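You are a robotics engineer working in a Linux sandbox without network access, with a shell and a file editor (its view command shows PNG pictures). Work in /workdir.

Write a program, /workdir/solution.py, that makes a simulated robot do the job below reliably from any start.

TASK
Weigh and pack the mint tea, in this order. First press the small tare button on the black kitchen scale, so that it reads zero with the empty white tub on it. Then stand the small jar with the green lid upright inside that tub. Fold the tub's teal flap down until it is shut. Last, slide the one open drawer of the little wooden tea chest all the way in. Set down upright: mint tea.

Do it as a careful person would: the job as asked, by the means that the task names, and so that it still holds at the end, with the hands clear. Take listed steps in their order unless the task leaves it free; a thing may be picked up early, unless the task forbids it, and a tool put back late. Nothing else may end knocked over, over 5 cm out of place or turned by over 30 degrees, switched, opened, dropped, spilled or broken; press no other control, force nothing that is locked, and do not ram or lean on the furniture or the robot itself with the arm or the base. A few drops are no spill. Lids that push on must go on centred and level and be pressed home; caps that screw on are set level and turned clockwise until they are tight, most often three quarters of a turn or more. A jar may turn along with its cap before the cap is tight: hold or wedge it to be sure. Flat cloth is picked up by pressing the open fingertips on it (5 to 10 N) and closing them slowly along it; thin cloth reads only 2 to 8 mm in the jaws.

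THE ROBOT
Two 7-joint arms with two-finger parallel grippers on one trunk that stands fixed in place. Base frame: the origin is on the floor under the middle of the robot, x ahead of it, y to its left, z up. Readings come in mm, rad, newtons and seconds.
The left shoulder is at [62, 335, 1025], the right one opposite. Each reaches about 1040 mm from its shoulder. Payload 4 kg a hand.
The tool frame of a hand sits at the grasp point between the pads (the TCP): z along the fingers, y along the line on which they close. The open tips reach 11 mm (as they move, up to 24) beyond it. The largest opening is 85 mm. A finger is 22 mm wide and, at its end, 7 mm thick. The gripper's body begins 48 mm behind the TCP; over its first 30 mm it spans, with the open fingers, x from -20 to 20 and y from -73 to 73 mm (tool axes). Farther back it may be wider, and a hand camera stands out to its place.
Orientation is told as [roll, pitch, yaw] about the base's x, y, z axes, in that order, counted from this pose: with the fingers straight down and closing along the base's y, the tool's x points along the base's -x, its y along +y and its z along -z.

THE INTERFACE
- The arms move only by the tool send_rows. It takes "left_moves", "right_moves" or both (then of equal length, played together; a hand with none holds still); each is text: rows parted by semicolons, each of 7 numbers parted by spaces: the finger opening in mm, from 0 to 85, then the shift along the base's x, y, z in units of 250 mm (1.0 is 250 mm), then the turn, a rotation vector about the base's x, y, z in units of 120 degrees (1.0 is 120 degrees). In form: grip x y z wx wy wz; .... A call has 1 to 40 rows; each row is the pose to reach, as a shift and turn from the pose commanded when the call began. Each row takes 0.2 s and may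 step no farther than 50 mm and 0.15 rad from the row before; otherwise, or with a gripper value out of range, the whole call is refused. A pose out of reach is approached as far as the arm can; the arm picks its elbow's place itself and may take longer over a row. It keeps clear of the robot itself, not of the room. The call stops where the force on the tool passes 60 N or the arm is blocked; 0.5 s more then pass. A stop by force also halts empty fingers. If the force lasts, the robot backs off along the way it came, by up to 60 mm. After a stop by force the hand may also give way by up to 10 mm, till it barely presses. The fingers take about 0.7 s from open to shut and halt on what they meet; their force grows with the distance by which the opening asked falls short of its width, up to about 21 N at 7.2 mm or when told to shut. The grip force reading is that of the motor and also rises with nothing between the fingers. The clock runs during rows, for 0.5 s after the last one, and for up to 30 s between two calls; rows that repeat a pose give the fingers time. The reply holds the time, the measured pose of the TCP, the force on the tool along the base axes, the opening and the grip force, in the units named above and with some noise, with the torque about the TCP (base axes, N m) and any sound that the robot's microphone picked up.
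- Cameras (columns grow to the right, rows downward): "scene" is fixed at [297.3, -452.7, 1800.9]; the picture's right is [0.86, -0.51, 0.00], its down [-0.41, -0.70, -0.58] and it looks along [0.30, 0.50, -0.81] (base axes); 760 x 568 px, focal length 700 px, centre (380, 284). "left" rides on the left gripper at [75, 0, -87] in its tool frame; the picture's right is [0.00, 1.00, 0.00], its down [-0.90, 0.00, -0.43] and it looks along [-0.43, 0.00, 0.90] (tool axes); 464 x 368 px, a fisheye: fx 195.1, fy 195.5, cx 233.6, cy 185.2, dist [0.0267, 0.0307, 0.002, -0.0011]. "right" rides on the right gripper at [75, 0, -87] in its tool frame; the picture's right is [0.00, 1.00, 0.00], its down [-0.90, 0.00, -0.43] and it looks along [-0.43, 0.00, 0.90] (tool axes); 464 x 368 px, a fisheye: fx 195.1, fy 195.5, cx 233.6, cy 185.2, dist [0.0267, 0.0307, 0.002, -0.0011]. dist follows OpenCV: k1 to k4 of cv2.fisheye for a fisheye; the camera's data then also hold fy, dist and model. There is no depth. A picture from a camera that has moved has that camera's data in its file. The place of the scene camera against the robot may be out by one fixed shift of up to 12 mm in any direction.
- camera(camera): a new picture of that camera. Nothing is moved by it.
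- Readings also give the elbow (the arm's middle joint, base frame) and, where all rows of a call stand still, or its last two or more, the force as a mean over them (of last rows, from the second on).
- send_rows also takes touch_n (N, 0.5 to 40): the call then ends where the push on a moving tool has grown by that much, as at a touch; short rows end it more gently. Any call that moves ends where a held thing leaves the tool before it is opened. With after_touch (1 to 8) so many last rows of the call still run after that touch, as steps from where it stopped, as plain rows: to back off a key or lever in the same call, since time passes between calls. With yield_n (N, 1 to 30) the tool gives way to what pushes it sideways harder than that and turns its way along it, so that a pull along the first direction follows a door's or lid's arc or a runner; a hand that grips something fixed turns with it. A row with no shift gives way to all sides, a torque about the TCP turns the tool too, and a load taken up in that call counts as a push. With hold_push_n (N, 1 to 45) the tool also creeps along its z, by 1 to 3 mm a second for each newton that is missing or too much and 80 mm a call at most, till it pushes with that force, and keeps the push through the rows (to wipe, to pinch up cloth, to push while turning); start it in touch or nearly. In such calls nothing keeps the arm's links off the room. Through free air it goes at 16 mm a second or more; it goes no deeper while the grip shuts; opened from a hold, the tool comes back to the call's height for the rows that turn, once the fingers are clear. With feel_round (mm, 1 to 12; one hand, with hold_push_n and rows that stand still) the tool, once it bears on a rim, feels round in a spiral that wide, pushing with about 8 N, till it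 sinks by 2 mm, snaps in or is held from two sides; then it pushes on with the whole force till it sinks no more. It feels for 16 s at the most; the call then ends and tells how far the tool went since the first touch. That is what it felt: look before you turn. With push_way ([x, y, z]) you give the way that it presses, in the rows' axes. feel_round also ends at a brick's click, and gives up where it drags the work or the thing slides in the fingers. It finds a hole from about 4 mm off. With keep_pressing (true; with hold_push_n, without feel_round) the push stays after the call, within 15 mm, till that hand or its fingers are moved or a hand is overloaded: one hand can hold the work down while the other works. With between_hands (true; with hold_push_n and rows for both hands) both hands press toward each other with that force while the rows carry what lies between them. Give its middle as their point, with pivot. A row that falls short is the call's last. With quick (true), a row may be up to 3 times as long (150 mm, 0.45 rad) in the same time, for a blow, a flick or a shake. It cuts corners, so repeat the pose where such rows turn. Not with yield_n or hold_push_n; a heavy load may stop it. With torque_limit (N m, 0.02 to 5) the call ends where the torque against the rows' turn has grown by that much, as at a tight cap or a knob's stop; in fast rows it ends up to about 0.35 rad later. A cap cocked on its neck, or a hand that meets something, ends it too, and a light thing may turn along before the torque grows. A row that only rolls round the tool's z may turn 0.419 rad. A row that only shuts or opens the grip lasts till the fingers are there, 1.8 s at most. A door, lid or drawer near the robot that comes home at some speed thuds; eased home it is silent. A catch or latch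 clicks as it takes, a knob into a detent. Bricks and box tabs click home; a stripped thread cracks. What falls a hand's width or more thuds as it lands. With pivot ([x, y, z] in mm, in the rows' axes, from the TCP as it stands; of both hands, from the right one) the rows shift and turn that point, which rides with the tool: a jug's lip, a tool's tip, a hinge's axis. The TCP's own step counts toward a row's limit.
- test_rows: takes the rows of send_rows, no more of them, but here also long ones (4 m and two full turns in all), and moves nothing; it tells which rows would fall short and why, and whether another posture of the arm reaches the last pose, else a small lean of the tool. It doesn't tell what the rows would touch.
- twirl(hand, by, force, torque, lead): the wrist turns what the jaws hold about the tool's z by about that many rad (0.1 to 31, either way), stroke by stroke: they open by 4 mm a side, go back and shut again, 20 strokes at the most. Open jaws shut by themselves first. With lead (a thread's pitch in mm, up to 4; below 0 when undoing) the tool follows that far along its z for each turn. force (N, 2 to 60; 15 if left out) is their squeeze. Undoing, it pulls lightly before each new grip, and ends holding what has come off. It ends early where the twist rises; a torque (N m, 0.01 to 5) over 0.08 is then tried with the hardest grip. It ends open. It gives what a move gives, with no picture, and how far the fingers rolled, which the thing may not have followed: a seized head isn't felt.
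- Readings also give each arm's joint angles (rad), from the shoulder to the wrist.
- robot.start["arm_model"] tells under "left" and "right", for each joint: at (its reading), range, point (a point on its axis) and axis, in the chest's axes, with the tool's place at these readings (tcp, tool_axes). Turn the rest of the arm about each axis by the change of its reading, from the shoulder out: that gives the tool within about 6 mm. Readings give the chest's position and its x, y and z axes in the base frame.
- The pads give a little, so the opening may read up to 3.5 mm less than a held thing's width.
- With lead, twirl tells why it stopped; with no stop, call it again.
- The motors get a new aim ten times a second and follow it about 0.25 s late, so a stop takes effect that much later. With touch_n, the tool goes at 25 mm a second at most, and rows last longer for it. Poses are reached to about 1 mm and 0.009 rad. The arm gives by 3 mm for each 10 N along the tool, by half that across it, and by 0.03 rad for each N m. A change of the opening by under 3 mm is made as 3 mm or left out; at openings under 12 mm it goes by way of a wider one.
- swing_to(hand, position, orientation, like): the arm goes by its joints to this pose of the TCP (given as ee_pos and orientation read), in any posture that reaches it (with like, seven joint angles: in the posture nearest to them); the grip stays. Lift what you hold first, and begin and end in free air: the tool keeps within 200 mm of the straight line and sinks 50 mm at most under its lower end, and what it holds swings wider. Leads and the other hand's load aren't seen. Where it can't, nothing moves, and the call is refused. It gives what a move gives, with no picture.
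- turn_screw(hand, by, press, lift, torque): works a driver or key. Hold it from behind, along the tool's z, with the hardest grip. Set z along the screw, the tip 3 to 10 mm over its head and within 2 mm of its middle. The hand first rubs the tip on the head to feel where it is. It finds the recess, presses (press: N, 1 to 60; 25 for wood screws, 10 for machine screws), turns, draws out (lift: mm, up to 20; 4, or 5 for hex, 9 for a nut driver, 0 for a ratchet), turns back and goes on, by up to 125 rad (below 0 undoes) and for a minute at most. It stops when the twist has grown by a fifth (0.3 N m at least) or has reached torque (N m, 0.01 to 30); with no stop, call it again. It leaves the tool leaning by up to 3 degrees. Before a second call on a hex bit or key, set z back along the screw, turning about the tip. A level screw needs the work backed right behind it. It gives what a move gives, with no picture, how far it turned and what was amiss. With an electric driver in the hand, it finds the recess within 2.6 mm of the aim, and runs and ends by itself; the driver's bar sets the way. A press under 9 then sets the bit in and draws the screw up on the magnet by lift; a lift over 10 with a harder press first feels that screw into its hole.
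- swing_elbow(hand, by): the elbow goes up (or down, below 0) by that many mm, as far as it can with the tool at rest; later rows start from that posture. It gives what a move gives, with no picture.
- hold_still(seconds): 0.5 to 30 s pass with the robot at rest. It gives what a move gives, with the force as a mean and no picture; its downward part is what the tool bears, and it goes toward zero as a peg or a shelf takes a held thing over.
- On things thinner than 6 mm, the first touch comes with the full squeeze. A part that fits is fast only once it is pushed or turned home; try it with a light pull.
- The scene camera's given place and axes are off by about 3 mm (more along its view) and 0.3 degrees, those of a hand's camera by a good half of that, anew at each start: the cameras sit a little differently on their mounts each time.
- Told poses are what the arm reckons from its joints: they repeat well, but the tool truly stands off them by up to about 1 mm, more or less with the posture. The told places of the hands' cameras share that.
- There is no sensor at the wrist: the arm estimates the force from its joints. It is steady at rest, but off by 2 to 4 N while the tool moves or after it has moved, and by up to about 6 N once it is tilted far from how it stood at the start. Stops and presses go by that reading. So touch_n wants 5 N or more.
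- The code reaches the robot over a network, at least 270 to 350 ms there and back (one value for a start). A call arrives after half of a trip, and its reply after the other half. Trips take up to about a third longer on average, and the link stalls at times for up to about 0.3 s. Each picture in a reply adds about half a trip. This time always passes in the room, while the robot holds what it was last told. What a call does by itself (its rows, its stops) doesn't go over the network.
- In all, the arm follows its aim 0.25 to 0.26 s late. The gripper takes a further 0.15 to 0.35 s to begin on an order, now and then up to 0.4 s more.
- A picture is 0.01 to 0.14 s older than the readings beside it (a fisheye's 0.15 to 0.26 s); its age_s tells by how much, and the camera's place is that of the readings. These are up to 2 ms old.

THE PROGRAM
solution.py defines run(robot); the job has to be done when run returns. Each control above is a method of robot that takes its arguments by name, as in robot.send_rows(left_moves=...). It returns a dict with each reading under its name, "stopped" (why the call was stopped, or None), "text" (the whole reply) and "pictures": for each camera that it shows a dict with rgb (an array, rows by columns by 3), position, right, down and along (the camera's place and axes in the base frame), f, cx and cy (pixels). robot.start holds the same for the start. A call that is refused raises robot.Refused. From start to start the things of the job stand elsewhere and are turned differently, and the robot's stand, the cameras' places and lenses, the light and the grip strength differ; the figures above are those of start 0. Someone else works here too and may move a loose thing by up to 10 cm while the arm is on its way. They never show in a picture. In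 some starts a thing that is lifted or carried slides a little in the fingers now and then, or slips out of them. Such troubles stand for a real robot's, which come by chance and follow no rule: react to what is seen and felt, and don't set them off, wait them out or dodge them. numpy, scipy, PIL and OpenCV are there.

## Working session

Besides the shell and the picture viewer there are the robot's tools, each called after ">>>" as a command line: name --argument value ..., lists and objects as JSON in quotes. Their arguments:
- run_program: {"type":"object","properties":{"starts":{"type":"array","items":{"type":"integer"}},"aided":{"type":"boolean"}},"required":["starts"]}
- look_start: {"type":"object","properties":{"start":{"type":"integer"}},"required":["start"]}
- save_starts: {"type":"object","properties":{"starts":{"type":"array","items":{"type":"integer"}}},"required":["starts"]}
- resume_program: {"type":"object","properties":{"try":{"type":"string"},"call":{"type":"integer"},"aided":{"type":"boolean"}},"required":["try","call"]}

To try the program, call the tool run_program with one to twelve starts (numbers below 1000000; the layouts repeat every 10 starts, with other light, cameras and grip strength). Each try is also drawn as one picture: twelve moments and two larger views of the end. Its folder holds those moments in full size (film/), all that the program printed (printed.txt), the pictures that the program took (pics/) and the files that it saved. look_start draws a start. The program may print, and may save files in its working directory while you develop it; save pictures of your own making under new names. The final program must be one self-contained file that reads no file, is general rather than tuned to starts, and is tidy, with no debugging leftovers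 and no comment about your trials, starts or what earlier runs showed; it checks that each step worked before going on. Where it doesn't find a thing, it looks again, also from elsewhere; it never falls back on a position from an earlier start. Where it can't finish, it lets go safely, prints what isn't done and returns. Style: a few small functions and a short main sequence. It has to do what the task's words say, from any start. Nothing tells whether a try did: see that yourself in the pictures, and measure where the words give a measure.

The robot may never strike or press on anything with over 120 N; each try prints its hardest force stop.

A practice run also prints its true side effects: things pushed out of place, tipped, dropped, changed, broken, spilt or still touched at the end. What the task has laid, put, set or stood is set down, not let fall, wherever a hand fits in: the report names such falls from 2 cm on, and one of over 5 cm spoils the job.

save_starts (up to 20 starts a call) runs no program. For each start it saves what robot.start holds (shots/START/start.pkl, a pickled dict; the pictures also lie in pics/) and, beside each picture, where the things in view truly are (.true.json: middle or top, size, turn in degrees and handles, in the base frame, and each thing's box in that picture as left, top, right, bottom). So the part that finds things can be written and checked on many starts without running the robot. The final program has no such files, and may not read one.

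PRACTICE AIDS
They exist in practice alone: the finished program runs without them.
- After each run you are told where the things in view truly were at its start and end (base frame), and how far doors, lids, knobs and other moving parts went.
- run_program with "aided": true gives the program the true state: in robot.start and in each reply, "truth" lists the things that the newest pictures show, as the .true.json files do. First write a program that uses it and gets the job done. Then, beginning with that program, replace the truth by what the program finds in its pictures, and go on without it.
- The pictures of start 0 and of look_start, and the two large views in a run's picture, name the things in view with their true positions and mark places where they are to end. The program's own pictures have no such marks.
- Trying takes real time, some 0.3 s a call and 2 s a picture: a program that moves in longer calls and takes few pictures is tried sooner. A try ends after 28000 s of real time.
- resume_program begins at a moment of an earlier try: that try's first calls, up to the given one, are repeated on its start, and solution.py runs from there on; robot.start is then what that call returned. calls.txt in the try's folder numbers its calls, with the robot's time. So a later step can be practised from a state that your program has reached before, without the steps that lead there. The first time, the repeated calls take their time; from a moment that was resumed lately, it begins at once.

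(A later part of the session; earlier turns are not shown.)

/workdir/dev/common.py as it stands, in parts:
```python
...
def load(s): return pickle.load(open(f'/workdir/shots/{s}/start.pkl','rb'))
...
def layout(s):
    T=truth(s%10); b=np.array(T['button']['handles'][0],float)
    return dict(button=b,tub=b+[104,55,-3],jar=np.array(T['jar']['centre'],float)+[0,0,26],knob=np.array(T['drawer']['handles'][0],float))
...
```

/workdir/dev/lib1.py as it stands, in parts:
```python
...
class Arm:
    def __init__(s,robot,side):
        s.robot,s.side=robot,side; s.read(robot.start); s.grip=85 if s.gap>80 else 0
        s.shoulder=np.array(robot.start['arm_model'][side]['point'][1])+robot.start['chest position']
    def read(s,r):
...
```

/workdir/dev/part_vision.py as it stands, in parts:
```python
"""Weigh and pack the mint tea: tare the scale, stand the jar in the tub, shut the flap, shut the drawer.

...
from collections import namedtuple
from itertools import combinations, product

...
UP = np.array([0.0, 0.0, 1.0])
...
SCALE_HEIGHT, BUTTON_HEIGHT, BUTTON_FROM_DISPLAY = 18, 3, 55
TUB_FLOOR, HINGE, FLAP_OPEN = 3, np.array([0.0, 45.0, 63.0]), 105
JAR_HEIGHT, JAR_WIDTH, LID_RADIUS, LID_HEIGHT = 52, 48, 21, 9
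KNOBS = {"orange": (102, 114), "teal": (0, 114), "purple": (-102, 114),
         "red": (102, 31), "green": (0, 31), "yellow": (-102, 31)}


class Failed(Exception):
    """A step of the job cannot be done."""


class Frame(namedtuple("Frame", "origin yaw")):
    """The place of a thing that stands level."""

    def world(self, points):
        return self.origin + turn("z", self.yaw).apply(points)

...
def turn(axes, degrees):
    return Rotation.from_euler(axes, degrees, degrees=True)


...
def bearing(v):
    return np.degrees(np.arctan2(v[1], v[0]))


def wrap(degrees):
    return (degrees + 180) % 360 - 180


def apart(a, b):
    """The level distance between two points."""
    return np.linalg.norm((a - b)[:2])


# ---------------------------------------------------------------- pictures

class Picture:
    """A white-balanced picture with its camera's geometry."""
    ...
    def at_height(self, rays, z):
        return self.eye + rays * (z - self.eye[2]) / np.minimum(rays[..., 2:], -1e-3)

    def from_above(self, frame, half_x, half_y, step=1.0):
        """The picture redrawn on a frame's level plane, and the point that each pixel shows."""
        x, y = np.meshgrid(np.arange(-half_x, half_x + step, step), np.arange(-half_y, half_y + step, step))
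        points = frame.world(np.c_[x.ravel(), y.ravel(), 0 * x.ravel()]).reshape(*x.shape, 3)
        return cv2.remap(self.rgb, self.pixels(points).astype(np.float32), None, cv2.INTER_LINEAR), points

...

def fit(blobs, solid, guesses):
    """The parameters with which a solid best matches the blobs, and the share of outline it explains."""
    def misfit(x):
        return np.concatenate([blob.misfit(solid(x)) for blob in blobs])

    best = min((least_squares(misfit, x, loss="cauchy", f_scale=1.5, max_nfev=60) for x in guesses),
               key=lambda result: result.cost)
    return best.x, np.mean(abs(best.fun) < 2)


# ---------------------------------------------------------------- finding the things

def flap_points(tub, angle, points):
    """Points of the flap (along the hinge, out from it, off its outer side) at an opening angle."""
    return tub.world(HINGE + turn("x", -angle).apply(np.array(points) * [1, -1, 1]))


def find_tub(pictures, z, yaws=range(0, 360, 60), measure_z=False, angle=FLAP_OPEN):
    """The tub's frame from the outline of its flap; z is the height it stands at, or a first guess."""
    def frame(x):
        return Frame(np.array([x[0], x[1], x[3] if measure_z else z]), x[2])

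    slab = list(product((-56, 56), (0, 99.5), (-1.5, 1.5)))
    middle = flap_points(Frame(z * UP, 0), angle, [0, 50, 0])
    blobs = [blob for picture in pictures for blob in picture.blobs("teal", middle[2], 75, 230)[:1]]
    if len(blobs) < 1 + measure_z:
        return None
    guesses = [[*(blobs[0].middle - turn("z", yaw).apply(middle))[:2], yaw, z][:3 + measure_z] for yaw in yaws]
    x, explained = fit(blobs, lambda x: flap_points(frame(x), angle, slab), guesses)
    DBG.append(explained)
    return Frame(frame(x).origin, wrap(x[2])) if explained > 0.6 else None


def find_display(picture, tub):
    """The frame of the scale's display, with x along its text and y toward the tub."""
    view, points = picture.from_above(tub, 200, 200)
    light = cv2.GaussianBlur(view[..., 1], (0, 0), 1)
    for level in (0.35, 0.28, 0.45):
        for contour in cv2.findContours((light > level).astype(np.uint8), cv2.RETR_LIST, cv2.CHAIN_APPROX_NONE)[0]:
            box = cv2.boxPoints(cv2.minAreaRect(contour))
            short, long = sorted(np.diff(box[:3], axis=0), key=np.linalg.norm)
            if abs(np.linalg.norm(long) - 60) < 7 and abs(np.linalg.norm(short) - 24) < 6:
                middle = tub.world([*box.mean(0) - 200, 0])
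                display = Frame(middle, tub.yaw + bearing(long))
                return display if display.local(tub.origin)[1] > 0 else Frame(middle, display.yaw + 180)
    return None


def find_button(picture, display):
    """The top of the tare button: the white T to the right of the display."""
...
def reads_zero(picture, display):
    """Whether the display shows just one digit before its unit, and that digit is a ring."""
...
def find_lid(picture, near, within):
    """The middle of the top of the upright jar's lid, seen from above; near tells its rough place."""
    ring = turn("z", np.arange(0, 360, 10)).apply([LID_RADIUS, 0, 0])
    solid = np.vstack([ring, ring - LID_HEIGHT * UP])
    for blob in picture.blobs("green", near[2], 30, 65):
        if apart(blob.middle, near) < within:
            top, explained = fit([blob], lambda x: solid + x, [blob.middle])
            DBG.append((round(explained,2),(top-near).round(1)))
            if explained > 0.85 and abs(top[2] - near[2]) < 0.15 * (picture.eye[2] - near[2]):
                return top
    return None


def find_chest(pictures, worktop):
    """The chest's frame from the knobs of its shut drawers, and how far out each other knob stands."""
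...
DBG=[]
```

View /workdir/view/a.png

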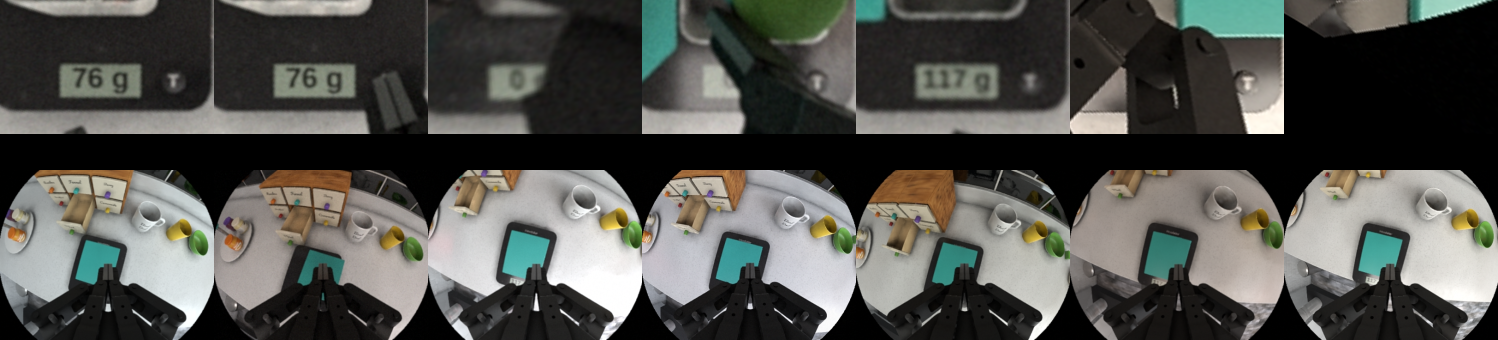

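```bash
cd /workdir/dev; python3 - <<'E'
s=open('part_vision.py').read()
import re
s=re.sub(r'\n *DBG\.append\(.*\)','',s).replace('DBG=[]\n','')
a=s.index('def fit(blobs'); b=s.index('# ---------------------------------------------------------------- finding')
s=s[:a]+'''def fit(blobs, solid, guesses, free):
    """Vary the free numbers of each guess till solid(numbers) matches the blobs.

    Gives the best numbers, and the share of the outlines that they explain.
    """
    def refined(guess):
        numbers = np.array(guess, float)

        def misfit(values):
            numbers[free] = values
            return np.concatenate([blob.misfit(solid(numbers)) for blob in blobs])

        result = least_squares(misfit, numbers[free], loss="cauchy", f_scale=1.5, max_nfev=60)
        numbers[free] = result.x
        return result.cost, numbers, np.mean(abs(result.fun) < 2)

    return min(map(refined, guesses), key=lambda result: result[0])[1:]


'''+s[b:]
a=s.index('def find_tub('); b=s.index('def find_display')
s=s[:a]+'''def find_tub(pictures, z, yaws, angles=(FLAP_OPEN,)):
    """The tub's frame and its flap's angle, from the flap's outline; None if it is not seen.

    Two pictures or more also measure z, the height it stands at. One angle is taken as known.
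    """
    slab = list(product((-56, 56), (0, 99.5), (-1.5, 1.5)))
    blobs = [blob for picture in pictures for blob in picture.blobs("teal", z + 95, 70, 260)[:1]]
    if len(blobs) < min(len(pictures), 2):
        return None
    guesses = []
    for yaw, angle in product(yaws, angles):
        middle = flap_points(Frame(z * UP, yaw), angle, [0, 50, 0])
        seen = blobs[0].picture.at_height(blobs[0].outline.mean(0), middle[2])
        guesses.append([*(seen - middle)[:2], z, yaw, angle])
    free = [True, True, len(pictures) > 1, True, len(angles) > 1]
    x, explained = fit(blobs, lambda x: flap_points(Frame(x[:3], x[3]), x[4], slab), guesses, free)
    return (Frame(x[:3], wrap(x[3])), x[4]) if explained > 0.6 else None


'''+s[b:]
s=s.replace("fit([blob], lambda x: solid + x, [blob.middle])","fit([blob], lambda x: solid + x, [blob.middle], [True] * 3)")
s=s.replace("explained > 0.85 and abs(top[2] - near[2]) < 0.15 * (picture.eye[2] - near[2])","explained > 0.8 and abs(top[2] - near[2]) < 30")
s=s.replace("    view, points = picture.from_above(tub, 200, 200)\n","    view, _ = picture.from_above(tub, 200, 200)\n")
s=s.replace("display = Frame(middle, tub.yaw + bearing(long))\n                return display if display.local(tub.origin)[1] > 0 else Frame(middle, display.yaw + 180)","yaw = tub.yaw + bearing(long)\n                return Frame(middle, yaw if Frame(middle, yaw).local(tub.origin)[1] > 0 else yaw + 180)")
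open('part_vision.py','w').write(s)
E
cat > part_job.py <<'E'


# ---------------------------------------------------------------- the arms


class Pose(namedtuple("Pose", "at heading tilt")):
    """A hand's pose: its fingers lean from straight down by tilt, toward heading."""

    @property
    def rotation(self):
        return turn("xyz", [180, -self.tilt, self.heading])

    def moved(self, by):
        return self._replace(at=self.at + by)

    def level(self, z):
        return self.moved((z - self.at[2]) * UP)

    def with_tip(self, tip):
        """The pose that has this point of the tool where this pose has its TCP."""
        return self.moved(-self.rotation.apply(tip))


class Arm:
    def __init__(self, robot, side):
        self.robot, self.side, self.sign = robot, side, 1 if side == "left" else -1
        self.shoulder = np.add(robot.start["arm_model"][side]["point"][1], robot.start["chest position"])
        self.grip = WIDE
        self.clicked = False
        self.read(robot.start)

    def read(self, reply):
        self.rotation = Rotation.from_euler("xyz", reply[f"{self.side}_orientation"]) * turn("y", 180)
        self.gap = reply[f"{self.side}_finger_gap"]
        self.force = np.array(reply[f"{self.side}_wrist_force"])
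        self.clicked |= "click" in reply["text"]
        _, pitch, yaw = self.rotation.as_euler("xyz", degrees=True)
        self.pose = Pose(np.array(reply[f"{self.side}_ee_pos"]), self.heading(yaw), -pitch)

    def heading(self, degrees):
        """The same heading, within the range of this arm's wrist."""
        return wrap(degrees + 20 * self.sign) - 20 * self.sign

    def wrist(self, pose):
        return pose.at - pose.rotation.apply([0, 0, WRIST]) - self.shoulder

    def reaches(self, pose):
        return np.linalg.norm(self.wrist(pose)) <= REACH

    def within_reach(self, pose):
        """The pose, drawn level toward the shoulder as far as is needed."""
        wrist = self.wrist(pose)
        allowed = np.sqrt(max(REACH**2 - wrist[2]**2, 0))
        return pose.moved(wrist * [1, 1, 0] * min(allowed / np.linalg.norm(wrist[:2]) - 1, 0))

    def send(self, *poses, step, grip=None, **options):
        """Move through the poses in rows of this length; tells whether the arm was stopped."""
        self.grip = self.grip if grip is None else grip
        way = []
        for a, b in zip((self.pose, *poses), poses):
            turned = abs(b.heading - a.heading) + abs(b.tilt - a.tilt)
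            count = int(np.ceil(max(1, np.linalg.norm(b.at - a.at) / step, turned / 4.2)))
            way += [self.within_reach(Pose(*(p + (q - p) * (k + 1) / count for p, q in zip(a, b))))
                    for k in range(count)]
        for first in range(0, len(way), 40):
            rows = [[self.grip, *(pose.at - self.pose.at) / 250,
                     *(pose.rotation * self.rotation.inv()).as_rotvec(degrees=True) / 120]
                    for pose in way[first:first + 40]]
            text = "; ".join(" ".join(f"{value:.5f}" for value in row) for row in rows)
            reply = self.robot.send_rows(**{f"{self.side}_moves": text}, **options)
            self.read(reply)
            if reply["stopped"]:
                return True
        return False

    def move(self, *poses, step=30, grip=None):
        """Move through free air."""
        if self.send(*poses, step=step, grip=grip):
            raise Failed(f"the {self.side} arm was stopped on its way")

    def feel(self, pose, force=6, step=2):
        """Move slowly till the hand touches something; tells whether it did."""
        return self.send(pose, step=step, touch_n=force)

    def set_grip(self, opening):
        self.send(self.pose, step=1, grip=opening)

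    def look(self):
        reply = self.robot.camera(camera=self.side)
        self.read(reply)
        return Picture(reply["pictures"][self.side])


# ---------------------------------------------------------------- keeping clear


@lru_cache
def hand_points(gap):
    """Points all over the hand at this opening, in the tool's frame."""
    tip, pad = np.sqrt(57.5**2 - (gap / 2 - 5.5)**2) - 33, gap / 2
    finger = [((-11, 11), (pad, pad + 7), (tip - 22, tip)),
              ((-11, 11), (pad, pad + 13), (tip - 38, tip - 22)),
              ((-19.5, 19.5), (pad + 2, pad + 14), (tip - 51, tip - 39)),
              ((-13.5, 13.5), (pad + 14, pad + 31), (tip - 57, tip - 43))]
    other_finger = [(x, np.negative(y), z) for x, y, z in finger]
    body = [((-20, 20), (-68, 68), (-90, -48)), ((-42, 42), (-42, 42), (-200, -80)),
            ((-66, -40), (-26, 26), (-127, -83))]
    cameras = [((55, 100), (-22, 22), (-120, -78)), ((40, 88), (-46, 46), (-180, -135))]
    return np.array([point for box in finger + other_finger + body + cameras
                     for point in product(*(np.linspace(a, b, min(6, 2 + int(abs(b - a) / 7))) for a, b in box))])


def clearance(points, boxes):
    """The least distance of the points from the boxes (frame, low corner, high corner); below 0 inside."""
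    least = np.inf
    for frame, low, high in boxes:
        local = frame.local(points)
        outside = np.maximum(low - local, local - high)
        least = min(least, np.min(np.linalg.norm(np.maximum(outside, 0), axis=1) + np.minimum(outside.max(1), 0)))
    return least


def tub_boxes(tub, flap_open=True):
    walls = [((-55, -42.5, 0), (-52, 42.5, 60)), ((52, -42.5, 0), (55, 42.5, 60)),
             ((-55, -42.5, 0), (55, -39.5, 60)), ((-55, 39.5, 0), (55, 42.5, 60))]
    flap = [((-56, 43, 60), (56, 55, 95)), ((-56, 51, 90), (56, 65, 130)), ((-56, 60, 125), (56, 73, 160))]
    return [(tub, *box) for box in (walls + flap if flap_open else [((-56, -55, 0), (56, 45, 65))])]


def chest_boxes(chest, knobs):
    boxes = [((-10, -158, 0), (190, 158, 185))]
    for colour, out in knobs.items():
        y, z = KNOBS[colour]
        boxes += [((-out - 9, y - 9, 0), (0, y + 9, z + 9)), ((-out + 10, y - 49, 0), (0, y + 49, z + 50))] * (out > 10)
    return [(chest, *box) for box in boxes]


def clutter_boxes(picture, worktop):
    """Room for the coloured jars and cups that stand about."""
    return [(Frame(blob.middle, 0), (-28, -28, -60), (28, 28, 35)) for colour in ("orange", "purple", "yellow")
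            for blob in picture.blobs(colour, worktop + 60, 35, 110) if apart(blob.middle, picture.eye) < 300]


def plan_hold(arm, at, tilt, gap, boxes, enough):
    """The best pose at this tilt to take or leave the jar at a point, as (score, clearance, pose)."""
    jar = turn("z", np.arange(0, 360, 30)).apply([JAR_WIDTH / 2, 0, -JAR_HEIGHT])
    plans = [(-np.inf, -np.inf, None)]
    for heading in range(-120, 121, 10):
        pose = Pose(at, heading, tilt)
        if arm.reaches(pose.moved(25 * UP)):
            hand = pose.rotation.apply(hand_points(gap))
            lifts = [arm.within_reach(pose.moved(rise * UP)).at for rise in (30, 65, 110, 150, 190)]
            room = clearance(np.vstack([at + hand, *(lift + np.vstack([hand, jar]) for lift in lifts)]), boxes)
            plans.append((20 * min(room / enough, 1) - abs(heading) / 30, room, pose))
    return max(plans, key=lambda plan: plan[0])


def plan_transfer(arm, lid, goal, boxes):
    """The poses to take the jar with its lid at one point and leave it at another; None if there are none.

    Both have the same tilt, so that the jar stays upright. A deep, upright grip is preferred.
    """
    plans = []
    for tilt, depth in product(range(20, 50, 5), (-2, 3)):
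        take, take_room, take_pose = plan_hold(arm, lid - depth * UP, tilt, READY, boxes, 18)
        leave, leave_room, leave_pose = plan_hold(arm, goal - depth * UP, tilt, LOOSE, boxes, 7)
        if take_room > 5 and leave_room > 2:
            plans.append((take + leave + depth / 2 - tilt / 8, take_pose, leave_pose))
    return max(plans, key=lambda plan: plan[0])[1:] if plans else None


def plan_push(arms, points, headings, tilts, boxes):
    """The arm, heading and tilt with which shut fingertips best reach all these points."""
    hand = hand_points(0)
    hand = hand[hand[:, 2] < -20]
    plans = []
    for arm, (rank, heading), tilt in product(arms, enumerate(headings), tilts):
        poses = [Pose(point, arm.heading(heading), tilt).with_tip(FINGERTIP) for point in points]
        if all(arm.reaches(pose.moved(10 * UP)) for pose in poses) and abs(poses[0].heading) <= 120:
            room = min(clearance(pose.at + pose.rotation.apply(hand), boxes) for pose in poses)
            plans.append((min(room, 20) - tilt / 5 - rank / 2, arm, poses[0].heading, tilt))
    if not plans:
        raise Failed("it is out of reach")
    return max(plans, key=lambda plan: plan[0])[1:]


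# ---------------------------------------------------------------- the job


class Job:
    """The two arms, where the things were last seen, and the steps. Each step may be tried anew."""

    def __init__(self, robot):
        self.robot = robot
        self.arms = self.left, self.right = Arm(robot, "left"), Arm(robot, "right")
        self.high = self.left.pose.at[2]
        self.tub = self.display = self.chest = self.knobs = self.jar = self.taken_at = None

    @property
    def worktop(self):
        return self.tub.origin[2] - SCALE_HEIGHT

    def boxes(self):
        scale = (self.display, (-85, -24, -SCALE_HEIGHT), (85, 196, 0))
        return tub_boxes(self.tub) + chest_boxes(self.chest, self.knobs) + [scale]

    def in_tub(self, point):
        return np.all(abs(self.tub.local(point)[:2]) < [50, 38])

    def standing_at(self, point):
        """Where the lid's top is when the jar stands at this spot: in the tub, on the scale or on the worktop."""
        on_scale = np.all(abs(self.display.local(point)[:2] - [0, 86]) < [85, 110])
        base = SCALE_HEIGHT + TUB_FLOOR if self.in_tub(point) else SCALE_HEIGHT if on_scale else 0
        return np.array([*point[:2], self.worktop + base + JAR_HEIGHT])

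    # Getting about

    def travel(self, arm, pose, grip=None):
        """Go up, over everything and down to a pose, with the other arm out of the way."""
        for other in self.arms:
            if other is not arm and other.sign * other.pose.at[1] < 330:
                self.rest(other)
        arm.move(arm.pose.level(self.high), pose.level(self.high), pose, grip=grip)

    def rest(self, arm):
        y = 500 if arm is self.left else -350
        arm.move(arm.pose.level(self.high), Pose(np.array([390, y, self.high]), 0, 25))

    def look_down(self, arm, at):
        """A picture from above a point, or from as near as the arm gets."""
        self.travel(arm, Pose(at, bearing(at - arm.shoulder) / 2, 32).level(self.high))
        if arm.gap < WIDE - 5:
            arm.set_grip(WIDE)
        return arm.look()

    def overviews(self):
        """Sets of pictures of the whole worktop, each set from other places."""
        for left_y, right_y, heading in ((400, -150, 20), (170, -380, 15), (560, 80, 5)):
            places = [(self.left, left_y), (self.right, right_y)]
            for arm, y in sorted(places, key=lambda place: -place[0].sign * place[1]):
                arm.move(arm.pose.level(self.high), Pose(np.array([440, y, self.high]), -arm.sign * heading, 42))
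            yield [self.right.look(), self.left.look(), Picture(self.robot.camera(camera="scene")["pictures"]["scene"])]

    def see_tub(self, arm, angles=(FLAP_OPEN,)):
        """Find the tub anew from above; gives its flap's angle."""
        for offset in ([-40, -40, 0], [-110, -80, 0], [-60, 40, 0]):
            found = find_tub([self.look_down(arm, self.tub.world(offset))], self.tub.origin[2], [self.tub.yaw], angles)
            if found:
                self.tub = found[0]
                return found[1]
        raise Failed("the tub is not to be seen")

    # The steps

    def survey(self):
        for pictures in self.overviews():
            found = find_tub(pictures, USUAL_WORKTOP, range(0, 360, 60))
            if not found:
                continue
            self.tub = found[0]
            self.high = self.worktop + 270
            pictures[2:] = [self.look_down(self.right, self.tub.world([-70, -40, 0]))]
            found = find_tub(pictures[::-1], self.tub.origin[2], [self.tub.yaw])
            if not found:
                continue
            self.tub = found[0]
            self.display, chest = find_display(pictures[2], self.tub), find_chest(pictures, self.worktop)
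            if self.display and chest:
                self.chest, self.knobs = chest
                self.jar = next(iter(self.green_spots(pictures)), None)
                return
        raise Failed("the tub, the scale or the chest is not to be seen")

    def see_display(self, picture):
        self.display = find_display(picture, self.tub)
        if not self.display:
            raise Failed("the scale's display is not to be seen")

    def tare(self):
        arm = self.right
        if not self.display:
            self.see_tub(arm)
            self.see_display(self.look_down(arm, self.tub.world([-110, -20, 0])))
        button = self.display.world([BUTTON_FROM_DISPLAY, 0, BUTTON_HEIGHT])
        arm, *lean = plan_push([arm], [button], (20, 0, 40, -20, 60), (25, 30, 35, 40, 45), self.boxes())
        above = Pose(button + 70 * UP, *lean).with_tip(LOWER_EDGE)
        self.travel(arm, above, grip=WIDE)
        picture = arm.look()
        self.see_display(picture)
        seen = find_button(picture, self.display)
        if seen is None or apart(seen, button) > 15:
            raise Failed("the tare button is not where it was")
        press = Pose(seen, *lean).with_tip(LOWER_EDGE)
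        arm.move(press.moved(15 * UP), step=12, grip=0)
        arm.feel(press.moved(-7 * UP))
        arm.move(press.moved(70 * UP))
        for _ in range(2):
            self.robot.hold_still(seconds=1.5)
            if reads_zero(arm.look(), self.display):
                return
        raise Failed("the scale does not read zero")

    def green_spots(self, pictures):
        """Green patches of the jar's size, nearest to the work first."""
        work = (self.tub.origin + self.chest.origin) / 2 if self.jar is None else self.jar
        spots = [blob.middle for picture in pictures for blob in picture.blobs("green", self.worktop + 45, 32, 80)]
        return sorted((spot for spot in spots if apart(spot, work) < 550), key=lambda spot: apart(spot, work))

    def jar_spots(self):
        """Places to look for the jar: where it was, in the tub, then wherever something green shows."""
        if self.jar is not None:
            yield self.jar
        for pictures in self.overviews():
            spots = self.green_spots(pictures)
            yield from [spot for k, spot in enumerate(spots) if all(apart(spot, s) > 70 for s in spots[:k])][:2]
            yield self.tub.origin

    def see_jar(self):
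        """Find the standing jar from above; gives the boxes of what stands round it."""
        for spot in self.jar_spots():
            picture = self.look_down(self.right, spot)
            lid = find_lid(picture, self.standing_at(spot), 160)
            if lid is not None:
                self.jar = self.standing_at(lid)
                return self.boxes() + clutter_boxes(picture, self.worktop)
        raise Failed("no upright jar is to be seen")

    def take_jar(self, arm, pose):
        """Grip the jar, looking again on the way down in case it has been moved."""
        self.travel(arm, pose.moved(70 * UP), grip=READY)
        lid = find_lid(arm.look(), self.jar, 15)
        if lid is None:
            raise Failed("the jar is not where it was")
        pose = pose._replace(at=np.array([*lid[:2], pose.at[2]]))
        arm.move(pose.moved(35 * UP), step=12)
        if arm.feel(pose, force=8, step=5) or find_lid(arm.look(), pose.at, 8) is None:
            raise Failed("the jar is not between the fingers")
        self.taken_at = arm, pose
        arm.set_grip(0)
        self.held_jar(arm)

    def held_jar(self, arm):
        """The level offset of the held jar from the TCP."""
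        lid = find_lid(arm.look(), arm.pose.at, 25)
        if abs(arm.gap - JAR_WIDTH) > 8:
            self.jar, self.taken_at = arm.pose.at, None
            arm.set_grip(READY)
            self.robot.hold_still(seconds=2)
            raise Failed("the jar slipped from the fingers")
        return 0 * UP if lid is None else (lid - arm.pose.at) * [1, 1, 0]

    def carry(self, arm, *poses):
        """Move with the jar; gives its offset from the TCP at the end."""
        stopped = arm.send(*poses, step=20)
        offset = self.held_jar(arm)
        if stopped:
            raise Failed("the arm was stopped with the jar in hand")
        return offset

    def leave_jar(self, arm, pose):
        """Lower the jar from just above a pose till it stands, let go and draw the hand up."""
        touched = arm.feel(pose.moved(25 * UP), step=5) or arm.feel(pose.moved(-8 * UP))
        self.held_jar(arm)
        if touched and arm.pose.at[2] > pose.at[2] + 25:
            raise Failed("the jar met something on its way down")
        self.jar, self.taken_at = arm.pose.at, None
        arm.set_grip(LOOSE)
        arm.move(arm.pose.moved(60 * UP), step=12)

    def hand_over(self, boxes):
        """Let the left hand stand the jar on a free spot between the things, where the right gets at it."""
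        corner = self.display.origin
        spots = [self.standing_at(corner + a * (self.jar - corner) + b * (self.chest.origin - corner))
                 for a, b in product(np.arange(0.1, 0.9, 0.1), np.arange(0.1, 0.9, 0.1)) if a + b < 1]
        spots.sort(key=lambda spot: apart(spot, self.right.shoulder) / 3 - min(clearance([spot - 40 * UP], boxes), 110))
        for spot in spots[:4]:
            plan = plan_transfer(self.left, self.jar, spot, boxes)
            if plan and plan_transfer(self.right, spot, self.standing_at(self.tub.origin), boxes):
                take, leave = plan
                self.take_jar(self.left, take)
                self.carry(self.left, take.level(self.high), leave.level(self.high), leave.moved(40 * UP))
                return self.leave_jar(self.left, leave)
        raise Failed("neither hand can get at the jar")

    def pack_jar(self):
        arm = self.right
        for _ in range(3):
            boxes = self.see_jar()
            if self.in_tub(self.jar):
                return
            goal = self.standing_at(self.tub.origin)
            plan = plan_transfer(arm, self.jar, goal, boxes)
            if not plan:
                self.hand_over(boxes)
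                continue
            take, leave = plan
            self.take_jar(arm, take)
            self.carry(arm, take.level(self.high), leave.level(self.high))
            found = find_tub([arm.look()], self.tub.origin[2], [self.tub.yaw])
            if not found or apart(found[0].origin, self.tub.origin) > 12:
                self.put_back()
                self.see_tub(arm)
                continue
            leave = leave.moved(found[0].origin - self.tub.origin)
            self.tub = found[0]
            leave = leave.moved(-self.carry(arm, leave.moved(75 * UP)))
            self.carry(arm, leave.moved(68 * UP))
            self.leave_jar(arm, leave)
        raise Failed("the jar does not stand in the tub")

    def shut_flap(self):
        def behind(angle):
            return flap_points(self.tub, angle, [0, 84 if angle < 60 else 88, 9])

        angle = self.see_tub(self.right, (FLAP_OPEN, 50, 0))
        start = behind(angle + 3) + turn("z", self.tub.yaw).apply([0, 22 * (angle > 80), 0])
        start[2] = max(start[2], behind(min(angle + 3, 90))[2])
        sweep = [start] + [behind(a) for a in np.arange(min(angle, 100), 12, -6)]
        seat = flap_points(self.tub, 0, [0, 83, 1.5])
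        headings = [self.tub.yaw + along - side * np.cos(np.radians(along)) for side in (0, 15, -15, 30, -30)
                    for along in (0, 180)]
        arm, *lean = plan_push(self.arms, [start + 30 * UP, seat], headings, range(25, 55, 5),
                               chest_boxes(self.chest, self.knobs))
        sweep = [Pose(point, *lean).with_tip(FINGERTIP) for point in sweep]
        seat = Pose(seat, *lean).with_tip(LOWER_EDGE)
        self.travel(arm, sweep[0].moved(35 * UP), grip=0)
        arm.clicked = False
        arm.move(*sweep, seat.moved(16 * UP), step=8)
        arm.feel(seat.moved(-3 * UP), force=5)
        for _ in range(25):
            if arm.clicked or arm.force[2] > 38:
                break
            arm.send(arm.pose.moved(-2 * UP), step=1)
        shut = arm.clicked or arm.pose.at[2] < seat.at[2] + 0.5
        arm.move(arm.pose.moved(60 * UP), step=15)
        if self.see_tub(arm, (0, 50, FLAP_OPEN)) > 8 or not shut:
            raise Failed("the flap has not caught")

    def see_chest(self, arm, pose):
        """Find the chest anew from a pose; gives the colour of the knob that stands out most."""
        self.travel(arm, pose, grip=WIDE)
        found = find_chest([arm.look()], self.worktop)
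        if not found:
            raise Failed("the chest's knobs are not to be seen")
        self.chest, self.knobs = found
        return max(self.knobs, key=self.knobs.get)

    def shut_drawer(self):
        def knob(out):
            return self.chest.world([-out - KNOB_FACE, *KNOBS[colour]])

        arm = self.left
        colour = self.see_chest(arm, Pose(self.chest.world([-200, 20, 140]), self.chest.yaw - 15, 52))
        if self.knobs[colour] < DRAWER_SHUT and len(self.knobs) == len(KNOBS):
            return
        out = self.knobs[colour]
        headings = self.chest.yaw + np.array([0, -15, 15, -30, 30])
        arm, *lean = plan_push(self.arms, [knob(out + 25), knob(out / 2), knob(0)], headings, (50, 55, 60),
                               tub_boxes(self.tub, flap_open=False) + chest_boxes(self.chest, {}))
        start, near, home = (Pose(knob(x), *lean).with_tip(UPPER_EDGE) for x in (out + 25, 10, -8))
        if arm is self.left:
            arm.move(start, grip=0)
        else:
            self.travel(arm, start, grip=0)
        arm.feel(near, force=20, step=5)
        arm.feel(home, step=0.8)
        arm.move(near.moved(turn("z", self.chest.yaw).apply([-25, 0, 0])), step=10)
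        arm.move(Pose(self.chest.world([-110, KNOBS[colour][0], KNOBS[colour][1] + 70]), *lean))
        found = find_chest([arm.look()], self.worktop)
        if not found or found[1].get(colour, np.inf) > DRAWER_SHUT:
            raise Failed("the drawer still stands out")

    def put_back(self):
        """Stand a jar that is still in the hand where it was taken from."""
        if self.taken_at:
            arm, pose = self.taken_at
            self.carry(arm, arm.pose.level(self.high), pose.level(self.high), pose.moved(40 * UP))
            self.leave_jar(arm, pose)

    def attempt(self, step, tries):
        for _ in range(tries):
            try:
                self.put_back()
                step()
                return True
            except (Failed, self.robot.Refused) as trouble:
                print(f"{step.__name__}: {trouble}")
        return False

    def withdraw(self):
        for arm in self.arms:
            self.rest(arm)


def run(robot):
    job = Job(robot)
    steps = [("find the things", job.survey, 2), ("tare the scale", job.tare, 4),
             ("stand the jar in the tub", job.pack_jar, 6), ("shut the flap", job.shut_flap, 3),
             ("shut the drawer", job.shut_drawer, 4)]
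    while steps and job.attempt(*steps[0][1:]):
        steps.pop(0)
    job.attempt(job.withdraw, 3)
    print("Not done: " + ", ".join(step[0] for step in steps) if steps else "All done.")
E
python3 - <<'E'
s=open('/workdir/dev/part_vision.py').read()
s=s.replace("from itertools import combinations, product","from functools import lru_cache\nfrom itertools import combinations, product")
s=s.replace('''"yellow": (-102, 31)}
''','''"yellow": (-102, 31)}
KNOB_FACE, DRAWER_SHUT = 8, 2.5
USUAL_WORKTOP = 900  # only starts the fit that measures the height

# The robot: the wrist's distance from the TCP and, at most, from the shoulder; openings; and
# the middle and the two edges of the shut fingertips in the tool's frame.
WRIST, REACH = 310, 718
WIDE, READY, LOOSE = 85, 68, 55
FINGERTIP, LOWER_EDGE, UPPER_EDGE = (0, 0, 24), (-8, 0, 24), (9, 0, 24)
''')
open('/workdir/dev/part_vision.py','w').write(s)
E
cat part_vision.py part_job.py > main.py
cat > spy.py <<'E'


# ======== development only: logs every call
import time as _time
_run = run
class _Spy:
    def __init__(s, robot): s._r, s.start, s.Refused, s.n = robot, robot.start, robot.Refused, 0
    def __getattr__(s, name):
        def call(**kw):
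            import sys
            f = sys._getframe(1); chain = []
            while f and f.f_code.co_name not in ('attempt', 'run'): chain.append(f.f_code.co_name); f = f.f_back
            r = (_hook(s, name, kw, chain) if '_hook' in globals() else None) or getattr(s._r, name)(**kw); s.n += 1
            side = 'left' if 'left_moves' in kw or kw.get('camera') == 'left' else 'right'
            extra = [l[:60] for l in r['text'].split('\n') if l.startswith(('heard', 'stopped', 'row')) or 'short' in l]
            T = {t['name'].split()[-1]: t for t in r.get('truth', []) if 'top' not in t and t['name'].startswith(('mint', 'dummy'))}
            tr = ' '.join(f"{k}:{[int(x) for x in t['centre']]}{t.get('now', t.get('tilt'))}" for k, t in T.items()) if name == 'camera' else ''
            h = Rotation.from_euler('xyz', r[side + '_orientation']) * turn('y', 180); e = h.as_euler('xyz', degrees=True)
            _log(s.n, r['time'], '<'.join(c for c in chain if c not in ('send', 'call')), side[0], r[side + '_ee_pos'], f'h{e[2]:.0f} t{-e[1]:.0f}', 'F', r[side + '_wrist_force'], 'g', r[side + '_finger_gap'], extra or '', tr)
            return r
        return call
def _log(*a): open('log.txt', 'a').write(' '.join(str(x) for x in a).replace(', ', ',') + '\n')
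def run(robot):
    global print
    import builtins
    def print(*a): builtins.print(*a); _log('PRINT', *a)
    _run(_Spy(robot))
E
cat > a.py <<'E'
from common import *
import time
from main import *
np.set_printoptions(precision=1,suppress=True,linewidth=200)
class Rb: pass
for s in range(10):
    Y=layout(s); rb=Rb(); rb.start=load(s); J=Job(rb); J.tub=Frame(Y['tub'],0); J.display=Frame(Y['button']+[0,55,-3],270); J.chest=Frame(Y['knob']+[115,0,-31],0); J.knobs={'green':115}
    t=time.time(); p=plan_transfer(J.right,Y['jar'],J.standing_at(J.tub.origin),J.boxes()); t=time.time()-t
    print(s,round(t,1),p and [(q.at[2],q.heading,q.tilt,round(plan_hold(J.right,q.at,q.tilt,g,J.boxes(),e)[1],1)) for q,g,e in zip(p,(READY,LOOSE),(18,7))])
E
python3 a.py | sed 's/np.float64//g'
```

```text
0 0.9 [((994.0), 10, 25, (101.1)), ((1015.0), 80, 25, (8.9))]
1 0.5 [((994.0), 10, 40, (7.5)), ((1015.0), 90, 40, (5.8))]
2 0.2 None
3 0.7 [((994.0), 0, 30, (6.7)), ((1015.0), 80, 30, (7.3))]
4 0.6 None
5 1.0 [((994.0), 0, 25, (37.7)), ((1015.0), 80, 25, (8.9))]
6 0.7 [((994.0), 0, 30, (189.5)), ((1015.0), 60, 30, (3.6))]
7 0.7 [((994.0), 10, 30, (32.5)), ((1015.0), 80, 30, (7.3))]
8 0.9 [((994.0), 0, 25, (190.4)), ((1015.0), 80, 25, (8.9))]
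9 0.8 [((994.0), 0, 25, (111.3)), ((1015.0), 70, 25, (6.0))]
```

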